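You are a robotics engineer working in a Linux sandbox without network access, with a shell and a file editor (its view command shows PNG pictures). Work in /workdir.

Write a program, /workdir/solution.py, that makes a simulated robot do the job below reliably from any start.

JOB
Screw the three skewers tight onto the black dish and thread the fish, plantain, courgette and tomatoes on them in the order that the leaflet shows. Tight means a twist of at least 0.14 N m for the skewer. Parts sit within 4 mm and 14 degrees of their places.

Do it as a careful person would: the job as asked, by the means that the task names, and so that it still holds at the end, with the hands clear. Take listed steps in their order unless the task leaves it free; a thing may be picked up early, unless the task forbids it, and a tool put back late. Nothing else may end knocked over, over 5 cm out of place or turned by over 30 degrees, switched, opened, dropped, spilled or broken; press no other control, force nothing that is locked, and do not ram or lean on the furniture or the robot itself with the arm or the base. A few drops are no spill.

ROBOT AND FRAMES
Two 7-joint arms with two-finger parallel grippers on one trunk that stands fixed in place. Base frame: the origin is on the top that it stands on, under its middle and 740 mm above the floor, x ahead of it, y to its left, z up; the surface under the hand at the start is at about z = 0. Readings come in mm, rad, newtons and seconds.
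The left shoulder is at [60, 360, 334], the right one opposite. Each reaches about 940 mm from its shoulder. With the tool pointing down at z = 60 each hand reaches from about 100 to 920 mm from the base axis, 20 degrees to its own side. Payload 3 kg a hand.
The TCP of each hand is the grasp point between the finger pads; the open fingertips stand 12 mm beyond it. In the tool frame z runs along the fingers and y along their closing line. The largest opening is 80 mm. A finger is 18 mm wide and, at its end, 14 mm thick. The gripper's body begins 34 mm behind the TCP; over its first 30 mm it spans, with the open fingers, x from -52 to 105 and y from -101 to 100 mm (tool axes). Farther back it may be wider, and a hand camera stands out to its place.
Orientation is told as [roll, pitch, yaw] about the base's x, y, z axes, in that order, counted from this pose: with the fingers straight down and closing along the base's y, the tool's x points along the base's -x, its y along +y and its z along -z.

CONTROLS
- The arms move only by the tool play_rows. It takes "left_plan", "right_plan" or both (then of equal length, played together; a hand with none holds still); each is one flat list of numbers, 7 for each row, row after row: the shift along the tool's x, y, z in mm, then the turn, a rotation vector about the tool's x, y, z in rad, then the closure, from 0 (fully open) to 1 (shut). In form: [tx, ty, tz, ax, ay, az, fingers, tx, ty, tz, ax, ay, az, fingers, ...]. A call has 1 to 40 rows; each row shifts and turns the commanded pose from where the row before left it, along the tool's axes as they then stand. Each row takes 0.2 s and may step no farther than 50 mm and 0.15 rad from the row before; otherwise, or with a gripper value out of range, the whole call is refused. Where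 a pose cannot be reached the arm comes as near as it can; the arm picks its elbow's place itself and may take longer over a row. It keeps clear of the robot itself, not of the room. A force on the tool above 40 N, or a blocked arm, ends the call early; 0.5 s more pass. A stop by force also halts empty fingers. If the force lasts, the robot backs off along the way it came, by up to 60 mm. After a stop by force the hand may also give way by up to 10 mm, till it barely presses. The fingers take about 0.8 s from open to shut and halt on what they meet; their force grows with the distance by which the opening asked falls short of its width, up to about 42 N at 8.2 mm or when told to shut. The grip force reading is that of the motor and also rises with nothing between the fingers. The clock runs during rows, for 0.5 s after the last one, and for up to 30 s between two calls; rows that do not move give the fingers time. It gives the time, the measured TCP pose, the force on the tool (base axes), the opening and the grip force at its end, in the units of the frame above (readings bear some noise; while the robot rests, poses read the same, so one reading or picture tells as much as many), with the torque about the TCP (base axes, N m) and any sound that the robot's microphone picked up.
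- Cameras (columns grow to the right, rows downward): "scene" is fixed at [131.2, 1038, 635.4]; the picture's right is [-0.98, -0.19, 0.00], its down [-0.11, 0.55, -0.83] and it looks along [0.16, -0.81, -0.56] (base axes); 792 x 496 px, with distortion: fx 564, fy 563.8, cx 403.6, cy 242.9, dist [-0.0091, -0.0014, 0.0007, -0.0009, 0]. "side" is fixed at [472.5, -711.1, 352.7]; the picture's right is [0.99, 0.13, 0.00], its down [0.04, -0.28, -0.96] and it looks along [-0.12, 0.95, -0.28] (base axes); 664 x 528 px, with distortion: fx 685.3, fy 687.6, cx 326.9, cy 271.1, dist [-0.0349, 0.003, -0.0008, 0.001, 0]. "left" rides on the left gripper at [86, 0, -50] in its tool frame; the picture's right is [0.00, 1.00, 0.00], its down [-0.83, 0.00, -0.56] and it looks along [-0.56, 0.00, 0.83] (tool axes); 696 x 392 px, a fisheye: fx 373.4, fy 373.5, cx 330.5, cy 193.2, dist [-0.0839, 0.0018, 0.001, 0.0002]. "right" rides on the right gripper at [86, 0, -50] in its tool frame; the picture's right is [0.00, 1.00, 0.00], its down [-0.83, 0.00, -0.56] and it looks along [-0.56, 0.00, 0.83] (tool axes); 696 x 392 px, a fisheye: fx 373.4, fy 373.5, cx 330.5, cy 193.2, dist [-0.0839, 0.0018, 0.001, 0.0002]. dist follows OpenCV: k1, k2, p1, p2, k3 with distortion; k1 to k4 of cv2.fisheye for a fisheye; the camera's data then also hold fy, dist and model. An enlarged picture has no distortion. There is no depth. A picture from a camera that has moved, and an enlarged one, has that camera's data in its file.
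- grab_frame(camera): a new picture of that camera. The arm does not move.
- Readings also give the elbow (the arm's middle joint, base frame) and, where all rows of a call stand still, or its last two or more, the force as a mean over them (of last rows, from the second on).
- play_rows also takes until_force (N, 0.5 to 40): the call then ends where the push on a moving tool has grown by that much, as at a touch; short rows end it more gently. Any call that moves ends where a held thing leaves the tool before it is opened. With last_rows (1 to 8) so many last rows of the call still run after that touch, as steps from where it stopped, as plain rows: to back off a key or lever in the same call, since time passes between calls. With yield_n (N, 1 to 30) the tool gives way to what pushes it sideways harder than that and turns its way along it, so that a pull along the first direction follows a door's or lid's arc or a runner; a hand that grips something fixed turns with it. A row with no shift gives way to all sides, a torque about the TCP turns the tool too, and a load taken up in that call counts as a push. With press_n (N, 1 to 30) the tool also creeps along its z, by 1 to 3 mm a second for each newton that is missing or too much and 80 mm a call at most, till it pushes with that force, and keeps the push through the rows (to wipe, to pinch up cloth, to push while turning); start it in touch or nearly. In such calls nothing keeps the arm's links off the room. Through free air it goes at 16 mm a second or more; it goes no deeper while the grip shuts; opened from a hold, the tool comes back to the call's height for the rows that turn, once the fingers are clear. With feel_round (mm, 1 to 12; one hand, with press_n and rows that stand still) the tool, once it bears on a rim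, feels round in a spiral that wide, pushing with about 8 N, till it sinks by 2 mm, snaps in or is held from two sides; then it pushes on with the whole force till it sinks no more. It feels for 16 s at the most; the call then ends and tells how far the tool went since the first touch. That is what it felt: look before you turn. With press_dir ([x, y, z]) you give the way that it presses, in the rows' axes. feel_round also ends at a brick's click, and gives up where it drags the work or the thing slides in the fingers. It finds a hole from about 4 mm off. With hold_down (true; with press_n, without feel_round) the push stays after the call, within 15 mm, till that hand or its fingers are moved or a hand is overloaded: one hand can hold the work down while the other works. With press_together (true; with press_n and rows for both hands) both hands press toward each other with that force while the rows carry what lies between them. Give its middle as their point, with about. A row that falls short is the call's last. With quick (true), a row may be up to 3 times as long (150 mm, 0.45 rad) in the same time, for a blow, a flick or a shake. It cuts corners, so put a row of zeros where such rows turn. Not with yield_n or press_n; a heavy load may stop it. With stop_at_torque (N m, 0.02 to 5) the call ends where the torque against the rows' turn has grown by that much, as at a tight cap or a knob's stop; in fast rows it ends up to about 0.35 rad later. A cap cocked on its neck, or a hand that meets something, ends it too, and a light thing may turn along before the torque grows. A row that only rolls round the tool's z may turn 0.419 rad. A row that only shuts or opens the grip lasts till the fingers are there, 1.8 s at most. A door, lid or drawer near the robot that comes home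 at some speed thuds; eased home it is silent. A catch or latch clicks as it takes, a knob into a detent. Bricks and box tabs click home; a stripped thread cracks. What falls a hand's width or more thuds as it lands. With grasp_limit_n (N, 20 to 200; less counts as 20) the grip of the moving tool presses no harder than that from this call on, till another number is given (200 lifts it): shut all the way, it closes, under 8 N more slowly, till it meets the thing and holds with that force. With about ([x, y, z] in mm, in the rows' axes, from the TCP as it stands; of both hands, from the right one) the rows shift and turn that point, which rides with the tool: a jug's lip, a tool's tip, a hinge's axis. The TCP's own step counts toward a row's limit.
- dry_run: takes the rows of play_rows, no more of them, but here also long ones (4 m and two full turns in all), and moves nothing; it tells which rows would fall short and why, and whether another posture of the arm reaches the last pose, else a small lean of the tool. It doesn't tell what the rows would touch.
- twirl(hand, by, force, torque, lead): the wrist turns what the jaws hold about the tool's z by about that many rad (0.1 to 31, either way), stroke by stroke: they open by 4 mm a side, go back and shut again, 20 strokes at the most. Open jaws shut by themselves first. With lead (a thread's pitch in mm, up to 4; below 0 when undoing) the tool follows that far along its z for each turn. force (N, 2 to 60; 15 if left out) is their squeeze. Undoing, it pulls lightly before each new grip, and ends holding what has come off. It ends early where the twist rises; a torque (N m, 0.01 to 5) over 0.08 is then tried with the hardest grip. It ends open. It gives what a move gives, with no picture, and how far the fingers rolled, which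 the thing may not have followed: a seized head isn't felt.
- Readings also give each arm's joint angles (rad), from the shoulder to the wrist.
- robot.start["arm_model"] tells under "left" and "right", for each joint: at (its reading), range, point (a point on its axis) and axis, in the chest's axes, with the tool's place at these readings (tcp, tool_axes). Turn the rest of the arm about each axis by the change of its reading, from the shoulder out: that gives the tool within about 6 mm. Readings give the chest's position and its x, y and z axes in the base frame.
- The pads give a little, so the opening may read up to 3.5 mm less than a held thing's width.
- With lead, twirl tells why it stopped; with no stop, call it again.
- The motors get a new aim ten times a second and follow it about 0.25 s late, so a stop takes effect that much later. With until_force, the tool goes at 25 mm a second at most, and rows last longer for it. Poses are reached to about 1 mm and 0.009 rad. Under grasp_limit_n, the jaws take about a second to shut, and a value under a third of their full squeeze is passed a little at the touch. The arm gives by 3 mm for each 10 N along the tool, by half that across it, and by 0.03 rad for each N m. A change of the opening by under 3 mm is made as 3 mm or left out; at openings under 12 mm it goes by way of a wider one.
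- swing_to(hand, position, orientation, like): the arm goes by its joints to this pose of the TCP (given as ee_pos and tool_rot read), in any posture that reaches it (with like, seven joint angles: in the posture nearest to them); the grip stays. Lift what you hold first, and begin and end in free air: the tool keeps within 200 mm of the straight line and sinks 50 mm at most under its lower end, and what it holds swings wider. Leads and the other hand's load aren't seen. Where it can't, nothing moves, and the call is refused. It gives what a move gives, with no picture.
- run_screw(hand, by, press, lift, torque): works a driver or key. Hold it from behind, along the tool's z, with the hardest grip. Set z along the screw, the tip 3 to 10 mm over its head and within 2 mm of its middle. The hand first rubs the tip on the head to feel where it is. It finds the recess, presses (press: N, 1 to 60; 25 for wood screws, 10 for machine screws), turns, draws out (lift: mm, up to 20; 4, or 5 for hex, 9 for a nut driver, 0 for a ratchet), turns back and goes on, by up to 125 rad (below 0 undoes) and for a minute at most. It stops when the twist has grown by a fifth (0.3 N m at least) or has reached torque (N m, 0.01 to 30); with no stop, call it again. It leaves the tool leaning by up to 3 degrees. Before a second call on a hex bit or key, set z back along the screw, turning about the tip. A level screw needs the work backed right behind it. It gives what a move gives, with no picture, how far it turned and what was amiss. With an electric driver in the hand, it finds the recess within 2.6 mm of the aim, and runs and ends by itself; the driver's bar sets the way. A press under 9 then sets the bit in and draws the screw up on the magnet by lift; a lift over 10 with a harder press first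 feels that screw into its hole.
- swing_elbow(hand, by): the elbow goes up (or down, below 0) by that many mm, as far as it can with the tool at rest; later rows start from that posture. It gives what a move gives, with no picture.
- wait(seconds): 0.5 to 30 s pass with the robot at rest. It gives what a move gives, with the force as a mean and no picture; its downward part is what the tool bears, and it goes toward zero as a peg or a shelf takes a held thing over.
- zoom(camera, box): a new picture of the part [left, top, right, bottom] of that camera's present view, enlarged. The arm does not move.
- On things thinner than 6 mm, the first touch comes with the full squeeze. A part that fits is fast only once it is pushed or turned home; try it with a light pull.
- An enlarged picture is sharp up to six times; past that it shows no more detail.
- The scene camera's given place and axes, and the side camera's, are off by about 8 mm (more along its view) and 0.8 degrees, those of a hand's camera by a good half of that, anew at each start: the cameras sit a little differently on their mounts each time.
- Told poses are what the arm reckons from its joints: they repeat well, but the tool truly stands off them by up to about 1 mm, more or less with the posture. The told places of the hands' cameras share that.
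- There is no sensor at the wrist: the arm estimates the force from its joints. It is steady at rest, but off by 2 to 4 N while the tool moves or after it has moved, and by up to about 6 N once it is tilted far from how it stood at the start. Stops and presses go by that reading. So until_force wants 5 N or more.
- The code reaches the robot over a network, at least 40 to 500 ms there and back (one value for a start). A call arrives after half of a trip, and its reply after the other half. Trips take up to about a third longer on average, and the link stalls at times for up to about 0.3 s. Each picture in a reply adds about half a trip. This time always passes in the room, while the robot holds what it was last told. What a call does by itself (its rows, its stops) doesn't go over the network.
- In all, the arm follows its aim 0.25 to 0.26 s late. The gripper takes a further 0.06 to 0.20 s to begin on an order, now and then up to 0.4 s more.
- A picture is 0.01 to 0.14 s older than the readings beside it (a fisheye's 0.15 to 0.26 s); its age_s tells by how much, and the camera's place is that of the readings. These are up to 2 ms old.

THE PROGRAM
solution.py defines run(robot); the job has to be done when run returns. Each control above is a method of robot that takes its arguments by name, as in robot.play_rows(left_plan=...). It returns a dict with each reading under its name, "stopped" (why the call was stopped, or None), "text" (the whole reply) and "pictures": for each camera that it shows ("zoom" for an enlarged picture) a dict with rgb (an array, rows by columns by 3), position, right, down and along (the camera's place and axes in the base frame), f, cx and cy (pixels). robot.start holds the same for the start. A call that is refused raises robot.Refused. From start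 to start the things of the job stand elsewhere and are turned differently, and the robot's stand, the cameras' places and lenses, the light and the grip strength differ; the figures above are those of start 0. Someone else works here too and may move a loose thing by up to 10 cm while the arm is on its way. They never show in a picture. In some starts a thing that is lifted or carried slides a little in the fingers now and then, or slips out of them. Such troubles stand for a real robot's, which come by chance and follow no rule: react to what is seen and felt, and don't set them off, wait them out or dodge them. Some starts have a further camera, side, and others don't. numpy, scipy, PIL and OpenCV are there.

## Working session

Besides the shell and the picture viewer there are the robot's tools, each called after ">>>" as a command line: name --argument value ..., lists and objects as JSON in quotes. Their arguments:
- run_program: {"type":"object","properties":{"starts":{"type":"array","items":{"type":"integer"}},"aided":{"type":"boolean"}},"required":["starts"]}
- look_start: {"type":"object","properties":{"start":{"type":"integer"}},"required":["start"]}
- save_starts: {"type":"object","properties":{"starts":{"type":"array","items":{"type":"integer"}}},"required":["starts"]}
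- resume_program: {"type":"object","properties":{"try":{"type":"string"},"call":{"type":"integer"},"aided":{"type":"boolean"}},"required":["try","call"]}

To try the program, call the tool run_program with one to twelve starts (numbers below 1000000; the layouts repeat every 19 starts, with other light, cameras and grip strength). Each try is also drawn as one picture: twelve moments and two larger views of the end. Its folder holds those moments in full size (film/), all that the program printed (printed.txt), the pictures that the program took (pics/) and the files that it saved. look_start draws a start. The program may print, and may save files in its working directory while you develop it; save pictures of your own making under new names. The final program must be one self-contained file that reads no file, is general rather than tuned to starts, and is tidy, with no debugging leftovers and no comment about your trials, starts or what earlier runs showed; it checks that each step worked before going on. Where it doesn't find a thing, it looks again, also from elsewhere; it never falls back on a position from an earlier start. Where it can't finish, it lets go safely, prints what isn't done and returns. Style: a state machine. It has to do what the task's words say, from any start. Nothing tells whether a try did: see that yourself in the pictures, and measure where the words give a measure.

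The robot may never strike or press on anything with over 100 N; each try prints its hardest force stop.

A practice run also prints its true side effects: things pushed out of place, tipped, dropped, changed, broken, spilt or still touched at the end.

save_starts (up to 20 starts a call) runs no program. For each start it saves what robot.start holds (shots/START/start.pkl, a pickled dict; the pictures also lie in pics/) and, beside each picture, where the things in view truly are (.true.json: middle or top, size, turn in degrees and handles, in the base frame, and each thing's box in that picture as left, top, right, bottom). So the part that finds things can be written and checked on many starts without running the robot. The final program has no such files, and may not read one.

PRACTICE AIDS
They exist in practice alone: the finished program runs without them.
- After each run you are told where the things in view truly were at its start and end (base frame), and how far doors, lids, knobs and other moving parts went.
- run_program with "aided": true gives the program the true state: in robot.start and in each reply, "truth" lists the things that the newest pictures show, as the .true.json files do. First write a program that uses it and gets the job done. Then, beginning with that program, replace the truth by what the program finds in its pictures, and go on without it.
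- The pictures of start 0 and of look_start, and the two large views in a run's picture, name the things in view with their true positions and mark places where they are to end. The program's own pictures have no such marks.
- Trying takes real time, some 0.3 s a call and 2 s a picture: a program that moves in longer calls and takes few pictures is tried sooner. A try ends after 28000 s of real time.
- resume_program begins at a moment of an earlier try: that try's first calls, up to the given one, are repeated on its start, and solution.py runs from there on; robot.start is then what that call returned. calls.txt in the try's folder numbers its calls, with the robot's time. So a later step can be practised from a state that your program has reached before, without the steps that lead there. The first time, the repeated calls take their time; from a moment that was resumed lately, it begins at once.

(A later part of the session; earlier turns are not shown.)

View /workdir/tmp/a.png

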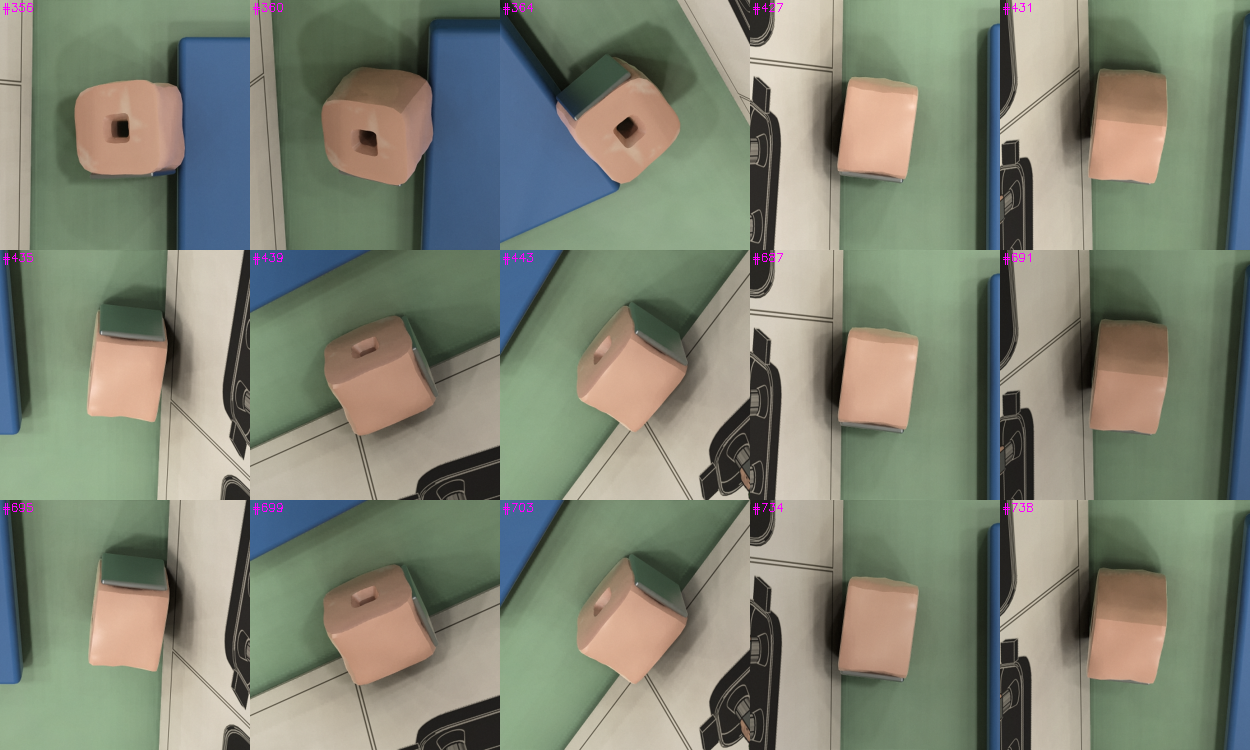

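```bash
cd /workdir; ls; ls src tmp | head -100; wc -l src/*; ls runs | tail -8
```

```text
__pycache__
build.py
lib0.py
pics
runs
shots
solution.py
src
start0
tmp
src:
00_head.txt
__pycache__
a_base.py
c_colour.py
c_view.py
d_things.py
dev.py
e_arm.py
f_scene.py
g_plan.py
h_job.py

tmp:
__pycache__
a.png
ag.py
all_left0.png
all_left1.png
all_right0.png
all_right1.png
all_scene0.png
all_scene1.png
all_side0.png
all_side1.png
b.png
cal.pkl
cal2.py
cal_all.pkl
cal_frame.pkl
clean_v1.py
clean_v2.py
col.py
collect.py
cp.py
cs.py
data.py
dishfit.py
e1.py
e10.py
e11.py
e12.py
e13.py
e2.py
e3.py
e4.py
e5.py
e6.py
e7.py
e8.py
e9.py
e_skewers.py
e_stop.py
ed.py
ed1.py
ed2.py
ed3.py
ed4.py
ed5.py
ev.py
f
geo.py
keep
lay
ld.py
lg
mont.py
nut3.pkl
nut3.py
o1.txt
p1.py
p1.txt
p2.py
p2.txt
p3.py
p4.py
plan.py
probeD.pkl
probeE.pkl
q.py
sh.py
skin2.py
skin3.pkl
skin3.py
skin4.py
skin5.py
skin6.py
skin7.py
skin8.py
src_before_cleanup
src_c3
src_c4
src_c5a
src_ctx5
src_ctx6
src_ctx7
sub.py
summ.py
t1.py
t10.py
      5 src/00_head.txt
      0 src/__pycache__
     88 src/a_base.py
     45 src/c_colour.py
    103 src/c_view.py
    253 src/d_things.py
    130 src/dev.py
    185 src/e_arm.py
    387 src/f_scene.py
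    304 src/g_plan.py
    679 src/h_job.py
   2179 total
068_start145
068_start146
069_start147
069_start148
069_start149
069_start150
069_start151
069_start152wc: src/__pycache__: Is a directory
```

```bash
cd /workdir; cat src/00_head.txt src/a_base.py src/c_colour.py src/c_view.py
```

```text
"""Screws three skewers onto the black dish and threads the food on them as the leaflet shows.

Lengths are in mm, angles in rad, places in the robot's base frame. Things are found by their
colours in the hand cameras' pictures, and measured by fitting their shapes to their outlines.
"""
import copy
import itertools
import re

import cv2
import numpy as np
from scipy import ndimage
from scipy.spatial import distance
from scipy.spatial.transform import Rotation

UP = np.array([0.0, 0.0, 1.0])
AROUND = np.linspace(0, 2 * np.pi, 40, endpoint=False)
TOOL_DOWN = np.diag([-1.0, 1.0, -1.0])
ELBOW_UP = (0, 1, 3, 4, 5, 6)  # the joints that move; the third stays at 0
DRAWN_IN = (-0.87, 0, 2.56, 0, 1.45)  # joints 2 to 6 with the hand high and near the shoulder


def turn(axis, angle):
    """Rotation matrix about a unit axis, or about 'x', 'y' or 'z'."""
    x, y, z = np.eye(3)["xyz".index(axis)] if isinstance(axis, str) else axis
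    k = np.array([[0, -z, y], [z, 0, -x], [-y, x, 0]])
    return np.eye(3) + np.sin(angle) * k + (1 - np.cos(angle)) * k @ k


def rotvec(R):
    return cv2.Rodrigues(np.ascontiguousarray(R))[0].ravel()


def from_rotvec(v):
    return cv2.Rodrigues(np.array(v, float))[0]


def unit(v):
    return np.asarray(v, float) / np.linalg.norm(v)


def hand_axes(yaw, lean=0.0, roll=0.0):
    """Tool axes with the fingers down; a lean above 0 raises the camera's side."""
    return turn("z", yaw) @ turn("x", roll) @ turn("y", lean) @ TOOL_DOWN


class Kinematics:
    """One arm's joints, from the model that the robot tells."""

    def __init__(self, model, chest):
        self.at = np.array(model["at"])
        self.low, self.high = np.array(model["range"]).T
        self.points = np.array(model["point"]) + chest
        self.axes = np.array([unit(a) for a in model["axis"]])
        self.tcp = np.array(model["tcp"]) + chest
        self.tool = Rotation.from_matrix(np.array(model["tool_axes"]).T).as_matrix()
        self.shoulder = self.points[0]

    def forward(self, q):
        """The tool's place and axes, and each joint's point and axis."""
        R, t = np.eye(3), np.zeros(3)
        points, axes = np.empty((7, 3)), np.empty((7, 3))
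        for i in range(7):
            points[i], axes[i] = R @ self.points[i] + t, R @ self.axes[i]
            R = R @ from_rotvec(self.axes[i] * (q[i] - self.at[i]))
            t = points[i] - R @ self.points[i]
        return R @ self.tcp + t, R @ self.tool, points, axes

    def solve(self, p, R, seed, free=range(7), margin=0.05):
        """The joint angles that reach the pose with the least motion from the seed, or None."""
        q, free = np.array(seed, float), list(free)
        for _ in range(30):
            here, axes_now, points, axes = self.forward(q)
            error = np.r_[(p - here) / 300, rotvec(R @ axes_now.T)]
            if np.abs(error).max() < 2e-3:
                return q
            J = np.c_[np.cross(axes, here - points) / 300, axes].T[:, free]
            step = J.T @ np.linalg.solve(J @ J.T + 1e-3 * np.eye(6), error)
            q[free] += step * min(1, 0.5 / np.abs(step).max())
            q = np.clip(q, self.low + margin, self.high - margin)
        return None

    def posture(self, p, R):
        """The elbow-up joint angles for a pose, or None."""
        wrist = p - 210 * R[:, 2] - self.shoulder
        if not 170 < np.linalg.norm(wrist) < 790:
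            return None
        seed = np.array([np.arctan2(wrist[1], wrist[0]) * self.axes[0, 2], 0.2, 0, 2.0, 0, 1.0, 0])
        left_over = rotvec(self.forward(seed)[1].T @ R)
        seed[6] = left_over[2] * np.sign(self.axes[6] @ self.tool[:, 2])
        middle = (self.low[6] + self.high[6]) / 2
        seed[6] = (seed[6] - middle + np.pi) % (2 * np.pi) - np.pi + middle
        return self.solve(p, R, seed, free=ELBOW_UP, margin=0.12)
from a_base import *


def solid(mask, slit):
    """A mask without its holes, and without slits as narrow as given."""
    closed = cv2.morphologyEx(mask.astype(np.uint8), cv2.MORPH_CLOSE, np.ones((int(slit) // 2 * 2 + 1,) * 2))
    return ndimage.binary_fill_holes(closed)


def table_colour(rgb):
    """The mean colour of the green table in a wide picture."""
    r, g, b = pixels = rgb[::3, ::3].reshape(-1, 3).T.astype(float)
    return np.median(pixels[:, (g > 1.08 * r) & (g > 1.03 * b) & (g > 50)], axis=1)


def materials(rgb, table):
    """A mask for each material, and each pixel's lack of green, from colours balanced so that the table is grey."""
    colour = cv2.GaussianBlur(rgb.astype(np.float32), (0, 0), 0.8) / np.float32(table) + 0.02
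    light = colour.sum(axis=2)
    red, blue = (colour[..., 0] - colour[..., 1]) / light, colour[..., 2] / light
    light = light / np.percentile(light[::4, ::4], 75)
    lit, glaring = light > 0.12, rgb[..., :2].min(axis=2) > 235
    orange = lit & (red > 0.09) & (red < 0.33) & (blue < 0.26) & (blue < 0.37 - 0.6 * red)
    olive = lit & (blue < 0.22) & (blue < 0.31 - 0.87 * red)
    pale = (red > 0.03) & (red < 0.09) & (blue > 0.21) & (blue < 0.305 + 0.03 * glaring) & (light > 0.6)
    pink = lit & (red > 0.04) & (red < 0.3) & (blue > 0.281 - 0.2 * red) & (blue < 0.4)
    neutral = (red > 0.03) & (red < 0.14) & (abs(blue - 0.335) < 0.065)
    tomato = lit & (red > 0.3) & (blue > 0.26 - 0.45 * red)
    grey = neutral & (red < 0.11) & (blue > 0.275 + 0.3 * red) & (light > 0.5)
    return {
        "table": lit & (abs(red) < 0.03) & (abs(blue - 0.325) < 0.035),
        "blue": lit & (blue > 0.42),
        "black": neutral & (light < 0.5) | (light < 0.18),
        "grey": grey & (red > 0.04),
        "metal": neutral & (light > 0.3),
        "orange": orange & ~olive,
        "pale": pale,
        "flesh": pink & (red > 0.075),
        "pink": pink & (red > 0.1) & (light > 0.45) & ~solid(tomato, 15),
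        "tomato": tomato,
        "plantain": orange | lit & (red > 0) & (red < 0.33) & (blue < 0.26),
        "courgette": pale | lit & (red < 0.1) & (blue < 0.285 - 0.2 * red),
        "fish": pink,
        "skewer": grey,
    }, red + blue
from c_colour import *


class View:
    """A hand camera's picture, placed by the measured error of its mount."""

    def __init__(self, picture, tool, mount, table):
        self.rgb = picture["rgb"]
        self.masks, self.ungreen = materials(self.rgb, table)
        self.told_eye = np.array(picture["position"], float)
        self.told_axes = np.column_stack([picture[k] for k in ("right", "down", "along")])
        self.focal = np.array([picture["f"], picture.get("fy", picture["f"])])
        self.middle = np.array([picture["cx"], picture["cy"]])
        self.fisheye = np.array(picture["dist"]) if picture.get("model") == "fisheye" else None
        self.open = np.ones(self.rgb.shape[:2], bool)
        self.tool, self.wide = tool, None
        self.place(mount)

    def place(self, mount):
        self.eye = self.told_eye + self.tool @ mount[:3]
        self.axes = from_rotvec(self.tool @ mount[3:]) @ self.told_axes

    def pixels(self, points):
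        local = (np.reshape(points, (-1, 3)) - self.eye) @ self.axes
        if self.fisheye is None:
            return local[:, :2] / np.maximum(local[:, 2:], 1) * self.focal + self.middle
        off = np.linalg.norm(local[:, :2], axis=1, keepdims=True) + 1e-9
        angle = np.minimum(np.arctan2(off, local[:, 2:]), 1.45)
        bent = angle * np.polyval(np.r_[self.fisheye[::-1], 1], angle**2)
        return local[:, :2] / off * bent * self.focal + self.middle

    def local_rays(self, pixels):
        flat = (np.reshape(pixels, (-1, 2)) - self.middle) / self.focal
        if self.fisheye is not None:
            flat = cv2.fisheye.undistortPoints(flat[None], np.eye(3), self.fisheye)[0]
        rays = np.c_[flat, np.ones(len(flat))]
        return rays / np.linalg.norm(rays, axis=1, keepdims=True)

    def scale(self, point):
        """Pixels for each mm at a point."""
        return self.focal[0] / np.linalg.norm(point - self.eye)

    def circle(self, point, radius):
        """The mask of a ball round a point."""
        ahead = unit(point - self.eye)
        side = unit(np.cross(ahead, self.axes[:, 1]))
        rim = point + radius * (np.outer(np.cos(AROUND), side) + np.outer(np.sin(AROUND), np.cross(ahead, side)))
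        return self.cover(rim)

    def cover(self, points):
        """The mask of the convex hull of some points."""
        mask = np.zeros(self.rgb.shape[:2], np.uint8)
        return cv2.fillConvexPoly(mask, cv2.convexHull(np.int32(self.pixels(points).round())), 1) > 0

    def without(self, bodies):
        """This view with what some bodies, each given as balls, hide left out."""
        view = copy.copy(self)
        for balls in bodies:
            points = balls[:, None, :3] + balls[:, 3, None, None] * np.r_[np.eye(3), -np.eye(3)]
            view.open = view.open & ~ndimage.binary_dilation(self.cover(points), iterations=8)
        return view

    def sample(self, mask, points):
        """The mask's values where the points show; False for those out of the picture or seen too flatly."""
        points = np.reshape(points, (-1, 3))
        u, v = self.pixels(points).round().astype(int).T
        offsets = points - self.eye
        steep = offsets[:, 2] < -0.55 * np.linalg.norm(offsets, axis=1)
        shown = steep & (u >= 0) & (v >= 0) & (u < mask.shape[1]) & (v < mask.shape[0])
        return shown & mask[v * shown, u * shown]

    def at_height(self, pixels, z):
        rays = self.local_rays(pixels) @ self.axes.T
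        return self.eye + rays * (z - self.eye[2]) / np.minimum(rays[:, 2:], -0.05)


class Outline:
    """The rim of a patch in a view, to be compared with a convex body."""

    def __init__(self, view, patch, trusted, most=140):
        rows, cols = np.nonzero((patch[:, 1:] != patch[:, :-1]) & trusted[:, 1:])
        across = np.c_[cols + 0.5, rows]
        rows, cols = np.nonzero((patch[1:] != patch[:-1]) & trusted[1:])
        pixels = np.r_[across, np.c_[cols, rows + 0.5]]
        self.pixels = pixels[np.random.default_rng(0).permutation(len(pixels))[:most]]
        self.view = view
        if not len(pixels):
            return
        rays = view.local_rays(self.pixels)
        ahead = unit(rays.mean(axis=0))
        side = unit(np.cross([0, 1, 0], ahead))
        self.facing = np.column_stack([side, np.cross(ahead, side), ahead])
        rays = rays @ self.facing
        self.flat = rays[:, :2] / rays[:, 2:]

    def misfit(self, vertices):
        """How many mm each point of the rim lies outside the body's silhouette."""
        local = (vertices - self.view.eye) @ (self.view.axes @ self.facing)
        flat = local[:, :2] / local[:, 2:]
        hull = flat[cv2.convexHull(np.float32(flat * 1000), returnPoints=False)[:, 0]]
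        edges = np.roll(hull, -1, axis=0) - hull
        normals = edges[:, ::-1] * [1, -1] / (np.linalg.norm(edges, axis=1, keepdims=True) + 1e-12)
        return (self.flat @ normals.T - (hull * normals).sum(axis=1)).max(axis=1) * local[:, 2].mean()
```

```bash
cd /workdir; cat src/d_things.py
```

```text
from c_view import *


def ring(radius, z):
    return np.column_stack([radius * np.cos(AROUND), radius * np.sin(AROUND), np.full(len(AROUND), z)])


def barrel(*levels):
    """A body that is the same upside down, from (radius, z) of its upper half."""
    return np.vstack([ring(radius, side * z) for radius, z in levels for side in (1, -1)])


class Kind:
    """A sort of food. Its hole runs along its own z; skin or a corner marks its own -y."""

    def __init__(self, name, height, body, seed, face=None, corners=0):
        self.name, self.height, self.body = name, height, body
        self.seed, self.face, self.corners = seed, face, corners
        self.reach = np.linalg.norm(body, axis=1).max()


SQUARE = 18.35 - 1.73 * np.cos(4 * AROUND) + 0.2 * np.cos(8 * AROUND)
PENTAGON = 19.6 + 0.65 * np.cos(5 * (AROUND + np.pi / 2))
BALL = [(15.9 * np.cos(a), 17.0 * np.sin(a)) for a in np.linspace(0.07, 0.965, 7)]
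FISH = Kind("fish", 25, barrel((SQUARE, 11), (SQUARE - 0.8, 12.5)), "pink", corners=4)
PLANTAIN = Kind("plantain", 21, barrel((PENTAGON, 9.5), (PENTAGON - 1, 10.5)), "orange", PENTAGON - 1.2, 5)
COURGETTE = Kind("courgette", 17, barrel((20.9, 7.5), (20, 8.5)), "pale", 19.8)
TOMATO = Kind("tomato", 28, barrel(*BALL), "tomato")
SKEWER = Kind("skewer", 0, ring(12, -1), "grey")  # seen by the top of its nut
KINDS = (FISH, PLANTAIN, COURGETTE, TOMATO)
NUT_HEIGHT = 18.5
TEETH = 18  # round a nut
SOFT = (FISH, TOMATO)  # the jaws' least firm grip, of 20 N, would dent these
DIMMEST = {FISH: 0.3, SKEWER: 0.6}  # of its brightest part: these two have nearly the black dish's hue


def fit(misfit, start, spread, widths=(4, 3, 2, 1.5, 1, 0.7, 0.7, 0.7)):
    """The numbers, within about their spread of the start, that leave the least misfit."""
    start, spread = np.array(start, float), np.array(spread, float)
    x = start.copy()
    for width in widths:
        errors = misfit(x)
        J = np.column_stack([misfit(x + step) - errors for step in np.diag(spread * 0.02)]) / 0.02
        weighted = J.T / (1 + (errors / width) ** 2) / width**2
        pull = weighted @ errors + (x - start) / spread
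        x -= spread * np.linalg.solve(weighted @ J + np.eye(len(x)), pull)
    return x


def agreement(errors):
    """From 0 to 1: the share of the errors that are well under a millimetre."""
    return np.mean(1 / (1 + (errors / 0.8) ** 2))


def disc(size):
    size = int(size) // 2 * 2 + 1
    return cv2.getStructuringElement(cv2.MORPH_ELLIPSE, (size, size))


def patches(mask, thinnest):
    """The labels, areas and middles of a mask's patches, without what is thinner than given."""
    mask = cv2.morphologyEx(mask.astype(np.uint8), cv2.MORPH_OPEN, disc(max(thinnest, 3)))
    _, labels, stats, middles = cv2.connectedComponentsWithStats(mask)
    return labels, stats[1:, cv2.CC_STAT_AREA], middles[1:]


def seeds(view, kind):
    """The mask that gives away a kind in a wide view. Grey that borders on flesh is a fish's skin, not a nut."""
    mask = view.masks[kind.seed] & view.open
    if kind not in (FISH, SKEWER):
        return mask
    flesh, wood = (patches(view.masks[name], size)[0] > 0 for name, size in (("pink", 3), ("orange", 11)))
    flesh = ndimage.binary_dilation(flesh, iterations=2) & ~cv2.dilate(np.uint8(wood), disc(25)).astype(bool)
    labels, areas, _ = patches(view.masks["grey"] & view.open, 3)
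    rims = ndimage.grey_dilation(labels, 3) * (labels == 0)
    bordering = 1 + np.flatnonzero(ndimage.mean(flesh, rims, 1 + np.arange(len(areas))) > 0.2)
    skin = ndimage.binary_dilation(np.isin(labels, bordering))
    return mask | skin if kind is FISH else mask & ~skin


def lumps(patch, scale, kind):
    """The middles of the things of this kind that a patch can be, where up to three may touch."""
    thinnest = {SKEWER: 8, TOMATO: 5}.get(kind, 12)
    labels, areas, _ = patches(patch if kind is SKEWER else ndimage.binary_fill_holes(patch), thinnest * scale)
    for label, area in enumerate(areas / scale**2, 1):
        pixels = np.float32(np.argwhere(labels == label)[:, ::-1])
        for count in (n for n in (1, 2, 3) if (190 if n == 1 else 1.3 * kind.reach**2) < area / n < 5 * kind.reach**2):
            rounds = cv2.TERM_CRITERIA_MAX_ITER, 20, 0
            _, nearest, middles = cv2.kmeans(pixels, count, None, rounds, 3, cv2.KMEANS_PP_CENTERS)
            if np.linalg.norm(pixels - middles[nearest[:, 0]], axis=1).max() < (kind.reach + 7) * scale:
                yield from middles
                break


class Glimpse:
    """What one view shows of a piece: its outline, its cut face and its hole."""

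    def __init__(self, view, kind, near, within=9):
        self.view, self.kind, self.sight = view, kind, unit(near - view.eye)
        scale = view.scale(near)
        inside = view.circle(near, kind.reach + within) & view.open
        trusted = cv2.erode(inside.astype(np.uint8), disc(5)) > 0
        if kind in DIMMEST and inside.any():
            light = view.rgb[..., 0] * (view.masks[kind.name] & inside)
            inside &= light > DIMMEST[kind] * np.percentile(light[inside], 95)
        seed = patches(view.masks[kind.seed] & inside, 2.5 * scale)[0] > 0
        labels = patches(view.masks[kind.name] & inside, 1.5 * scale)[0]
        patch = solid(np.isin(labels, labels[seed & (labels > 0)]), 7 * scale)
        self.outline = Outline(view, patch, trusted)
        self.found = patch.sum() > (120 if kind is SKEWER else 250) * scale**2 and len(self.outline.pixels) > 40
        self.face = self.hole = None
        if not self.found:
            return
        if kind in (FISH, TOMATO):
            self.hole = self.find_hole(patch, scale)
        elif kind.face is not None and seed.sum() > 300 * scale**2:
            self.face = Outline(view, solid(seed, 7 * scale), trusted)

    def find_hole(self, patch, scale):
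        red = cv2.GaussianBlur(self.view.rgb[..., 0].astype(np.float32), (0, 0), 0.6 * scale)
        lid = cv2.morphologyEx(red * patch, cv2.MORPH_CLOSE, np.ones((int(11 * scale) // 2 * 2 + 1,) * 2))
        depth = (1 - red / (lid + 1)) * cv2.erode(patch.astype(np.uint8), disc(3 * scale))
        if depth.max() < 0.4:
            return None
        labels = ndimage.label(depth > 0.7 * depth.max())[0]
        pixel = ndimage.center_of_mass(labels == labels.flat[depth.argmax()])[::-1]
        return self.view.axes @ self.view.local_rays(pixel)[0]

    def misfit(self, centre, axes):
        kind, sight = self.kind, self.view.eye - centre
        errors = [self.outline.misfit(kind.body @ axes.T + centre)]
        side = 1 if sight @ axes[:, 2] > 0 else -1
        if self.face:
            errors.append(self.face.misfit(ring(kind.face, side * kind.height / 2) @ axes.T + centre))
        if self.hole is not None:
            mouth = side * (kind.height / 2 - 3) * axes[:, 2]
            errors.append(np.repeat(np.cross(mouth - sight, self.hole) * 0.4, 12))
        return np.concatenate(errors)


def crossing(lines):
    """The point nearest to some lines, each given by a point and a direction."""
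    across = [np.eye(3) - np.outer(way, way) for _, way in lines]
    return np.linalg.solve(sum(across), sum(a @ point for a, (point, _) in zip(across, lines)))


def adjusted(glimpses, centre, axes, shifts, turns=()):
    """The pose that fits best, and how well, given the ways in which it may be shifted and turned and how far."""
    if not all(glimpse.found for glimpse in glimpses):
        return centre, axes, 0.0
    ways = np.array([np.r_[shift, 0, 0, 0] for shift in shifts] + [np.r_[0, 0, 0, way] for way in turns])

    def pose(x):
        change = x @ ways
        return centre + change[:3], from_rotvec(change[3:]) @ axes

    def misfit(x):
        return np.concatenate([glimpse.misfit(*pose(x)) for glimpse in glimpses])

    x = fit(misfit, np.zeros(len(ways)), np.ones(len(ways)))
    return *pose(x), agreement(misfit(x))


def fit_piece(glimpses):
    """A piece's centre and axes from two or more glimpses, and how well they agree."""
    kind = glimpses[0].kind
    middle = crossing([(g.view.eye, g.view.axes @ g.outline.facing[:, 2]) for g in glimpses])
    spins = np.arange(4) * np.pi / 2 / kind.corners if kind.corners else [0]
    tilts = [(0, 0)] + [(tilt, way) for tilt in (0.45, 1.0, np.pi / 2) for way in AROUND[::4]]
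    trials = [turn("z", way) @ turn("y", tilt) @ turn("z", spin) for tilt, way in tilts for spin in spins]
    trials.sort(key=lambda axes: sum(np.log1p((g.misfit(middle, axes) / 2) ** 2).sum() for g in glimpses))
    fits = [adjusted(glimpses, middle, axes, 5 * np.eye(3), 0.3 * np.eye(3)) for axes in trials[:4]]
    centre, axes, quality = max(fits, key=lambda found: found[2])
    return centre, axes if axes[2, 2] > 0 else axes @ turn("y", np.pi), quality


def rod_showing(view, nuts, ways):
    """For each guess of a nut's middle and its rod's way: how much of the rod shows as a thin grey stripe."""
    points = nuts[:, None] + ways[:, None] * np.linspace(24, 128, 14)[:, None]
    aside = np.cross(ways, nuts - view.eye)
    aside = 5.5 * aside[:, None] / np.linalg.norm(aside, axis=1)[:, None, None]
    colours = np.log(cv2.GaussianBlur(view.rgb.astype(np.float32), (0, 0), 1) + 10) * view.open[..., None]
    left, middle, right = (
        cv2.remap(colours, np.float32(view.pixels(points + side * aside)).reshape(len(nuts), -1, 2), None, 1)
        for side in (-1, 0, 1)
    )
    stripe = np.clip(((middle - left) * (middle - right)).sum(axis=2), 0, None) ** 0.5
    metal = view.sample(view.masks["metal"], points).reshape(stripe.shape)
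    return (np.tanh(stripe / 0.3) * (0.3 + 0.7 * metal)).mean(axis=1)


def fit_lying(views, nut):
    """The pose of a skewer that lies with its nut near a point, and how well its rod shows there."""
    random = np.random.default_rng(0)
    guesses = random.normal([*nut, 0, -0.05], [2, 2, 2, 9, 0.15], (12000, 5))
    for _ in range(7):
        yaw, pitch = guesses[:, 3:].T
        ways = np.column_stack([np.cos(yaw) * np.cos(pitch), np.sin(yaw) * np.cos(pitch), np.sin(pitch)])
        showing = np.array([rod_showing(view, guesses[:, :3], ways) for view in views])
        best = np.argsort(((guesses[:, :3] - nut) ** 2).sum(axis=1) / 800 - showing.mean(axis=0))[:20]
        found, quality = guesses[best[0]], showing[:, best[0]].min()
        guesses = np.repeat(guesses[best], 60, axis=0) + random.normal(0, [0.6, 0.6, 0.6, 0.006, 0.012], (1200, 5))
    axes = turn("z", found[3]) @ turn("y", np.pi / 2 - found[4])
    return found[:3] + NUT_HEIGHT / 2 * axes[:, 2], axes, quality


def fit_skewer(glimpses):
    """The pose of a skewer that stands or lies, and how well the glimpses agree."""
    nut = crossing([(g.view.eye, g.sight) for g in glimpses])
    standing = adjusted(glimpses, nut, np.eye(3), 5 * np.eye(3))
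    views = [g.view.wide for g in glimpses]
    if standing[2] > 0.55 or rod_showing(views[-1], nut[None], UP[None]) > 0.6:
        return standing
    return fit_lying(views, nut - 6 * UP)  # what shows of a lying nut is its lit upper side


def skin_showing(view, centre, axes):
    """Above 0 where a view shows a fish chunk's -y side as skin, below 0 as flesh; the squarer on, the more."""
    side = centre + [(x, -16.8, z) for x in np.linspace(-9, 9, 7) for z in np.linspace(-7, 7, 5)] @ axes.T
    facing = -axes[:, 1] @ unit(view.eye - side.mean(axis=0))
    shown, flesh = view.sample(view.open, side), view.sample(view.masks["flesh"], side)
    return max(facing - 0.08, 0) * np.mean(shown * (0.3 - flesh))


def skin_sides(views, centre, axes):
    """A fish chunk's axes, turned in each way that may bring its skin to its own -y, the likeliest first."""
    options = [axes @ turn("z", angle) for angle in AROUND[::10]]
    showing = np.array([sum(skin_showing(view, centre, turned) for view in views) for turned in options])
    first, *others = np.argsort(-showing, kind="stable")
    return [options[first]] + [options[i] for i in others if showing[first] < 0.03 and showing[i] > -0.03]


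def askew(view, kind, centre, axes):
    """By how much a piece with corners is turned from these axes, going by the straight edges of its upper face."""
    half = 180 // kind.corners
    side = kind.body[:, 1].max() + np.arange(-5, 2.6, 0.5)[:, None] + 1j * np.linspace(-8, 8, 17)
    flat = np.exp(1j * np.radians(np.arange(360) + 90 - half))[:, None, None] * side
    points = centre + np.stack([flat.real, flat.imag, np.full(flat.shape, kind.height / 2)], axis=-1) @ axes.T
    colours = np.log(cv2.GaussianBlur(view.rgb.astype(np.float32), (0, 0), 0.4 * view.scale(centre)) + 15)
    samples = cv2.remap(colours, np.float32(view.pixels(points)).reshape(360, -1, 2), None, cv2.INTER_LINEAR)
    steps = np.linalg.norm(np.diff(samples.reshape(*flat.shape, 3), axis=1), axis=3)
    edges = np.sqrt(steps).mean(axis=2).max(axis=1)
    return np.radians(edges.reshape(kind.corners, -1).sum(axis=0).argmax() - half)


def knurl(view, near):
    """The phases of a nut's teeth, in each sixth of some circles round its rim."""
    centre = adjusted([Glimpse(view, SKEWER, near)], near, np.eye(3), 2 * np.eye(3)[:2])[0]
    angles = np.linspace(0, 2 * np.pi, 10 * TEETH, endpoint=False)
    rim = np.column_stack([np.cos(angles), np.sin(angles), 0 * angles])
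    u, v = view.pixels([centre - UP + radius * rim for radius in np.linspace(11, 12.6, 9)]).T
    light = ndimage.map_coordinates(view.rgb[..., 1].astype(float), [v, u], order=1).reshape(9, -1)
    return np.angle((light * np.exp(1j * TEETH * angles)).reshape(9, 6, -1).sum(axis=2))
```

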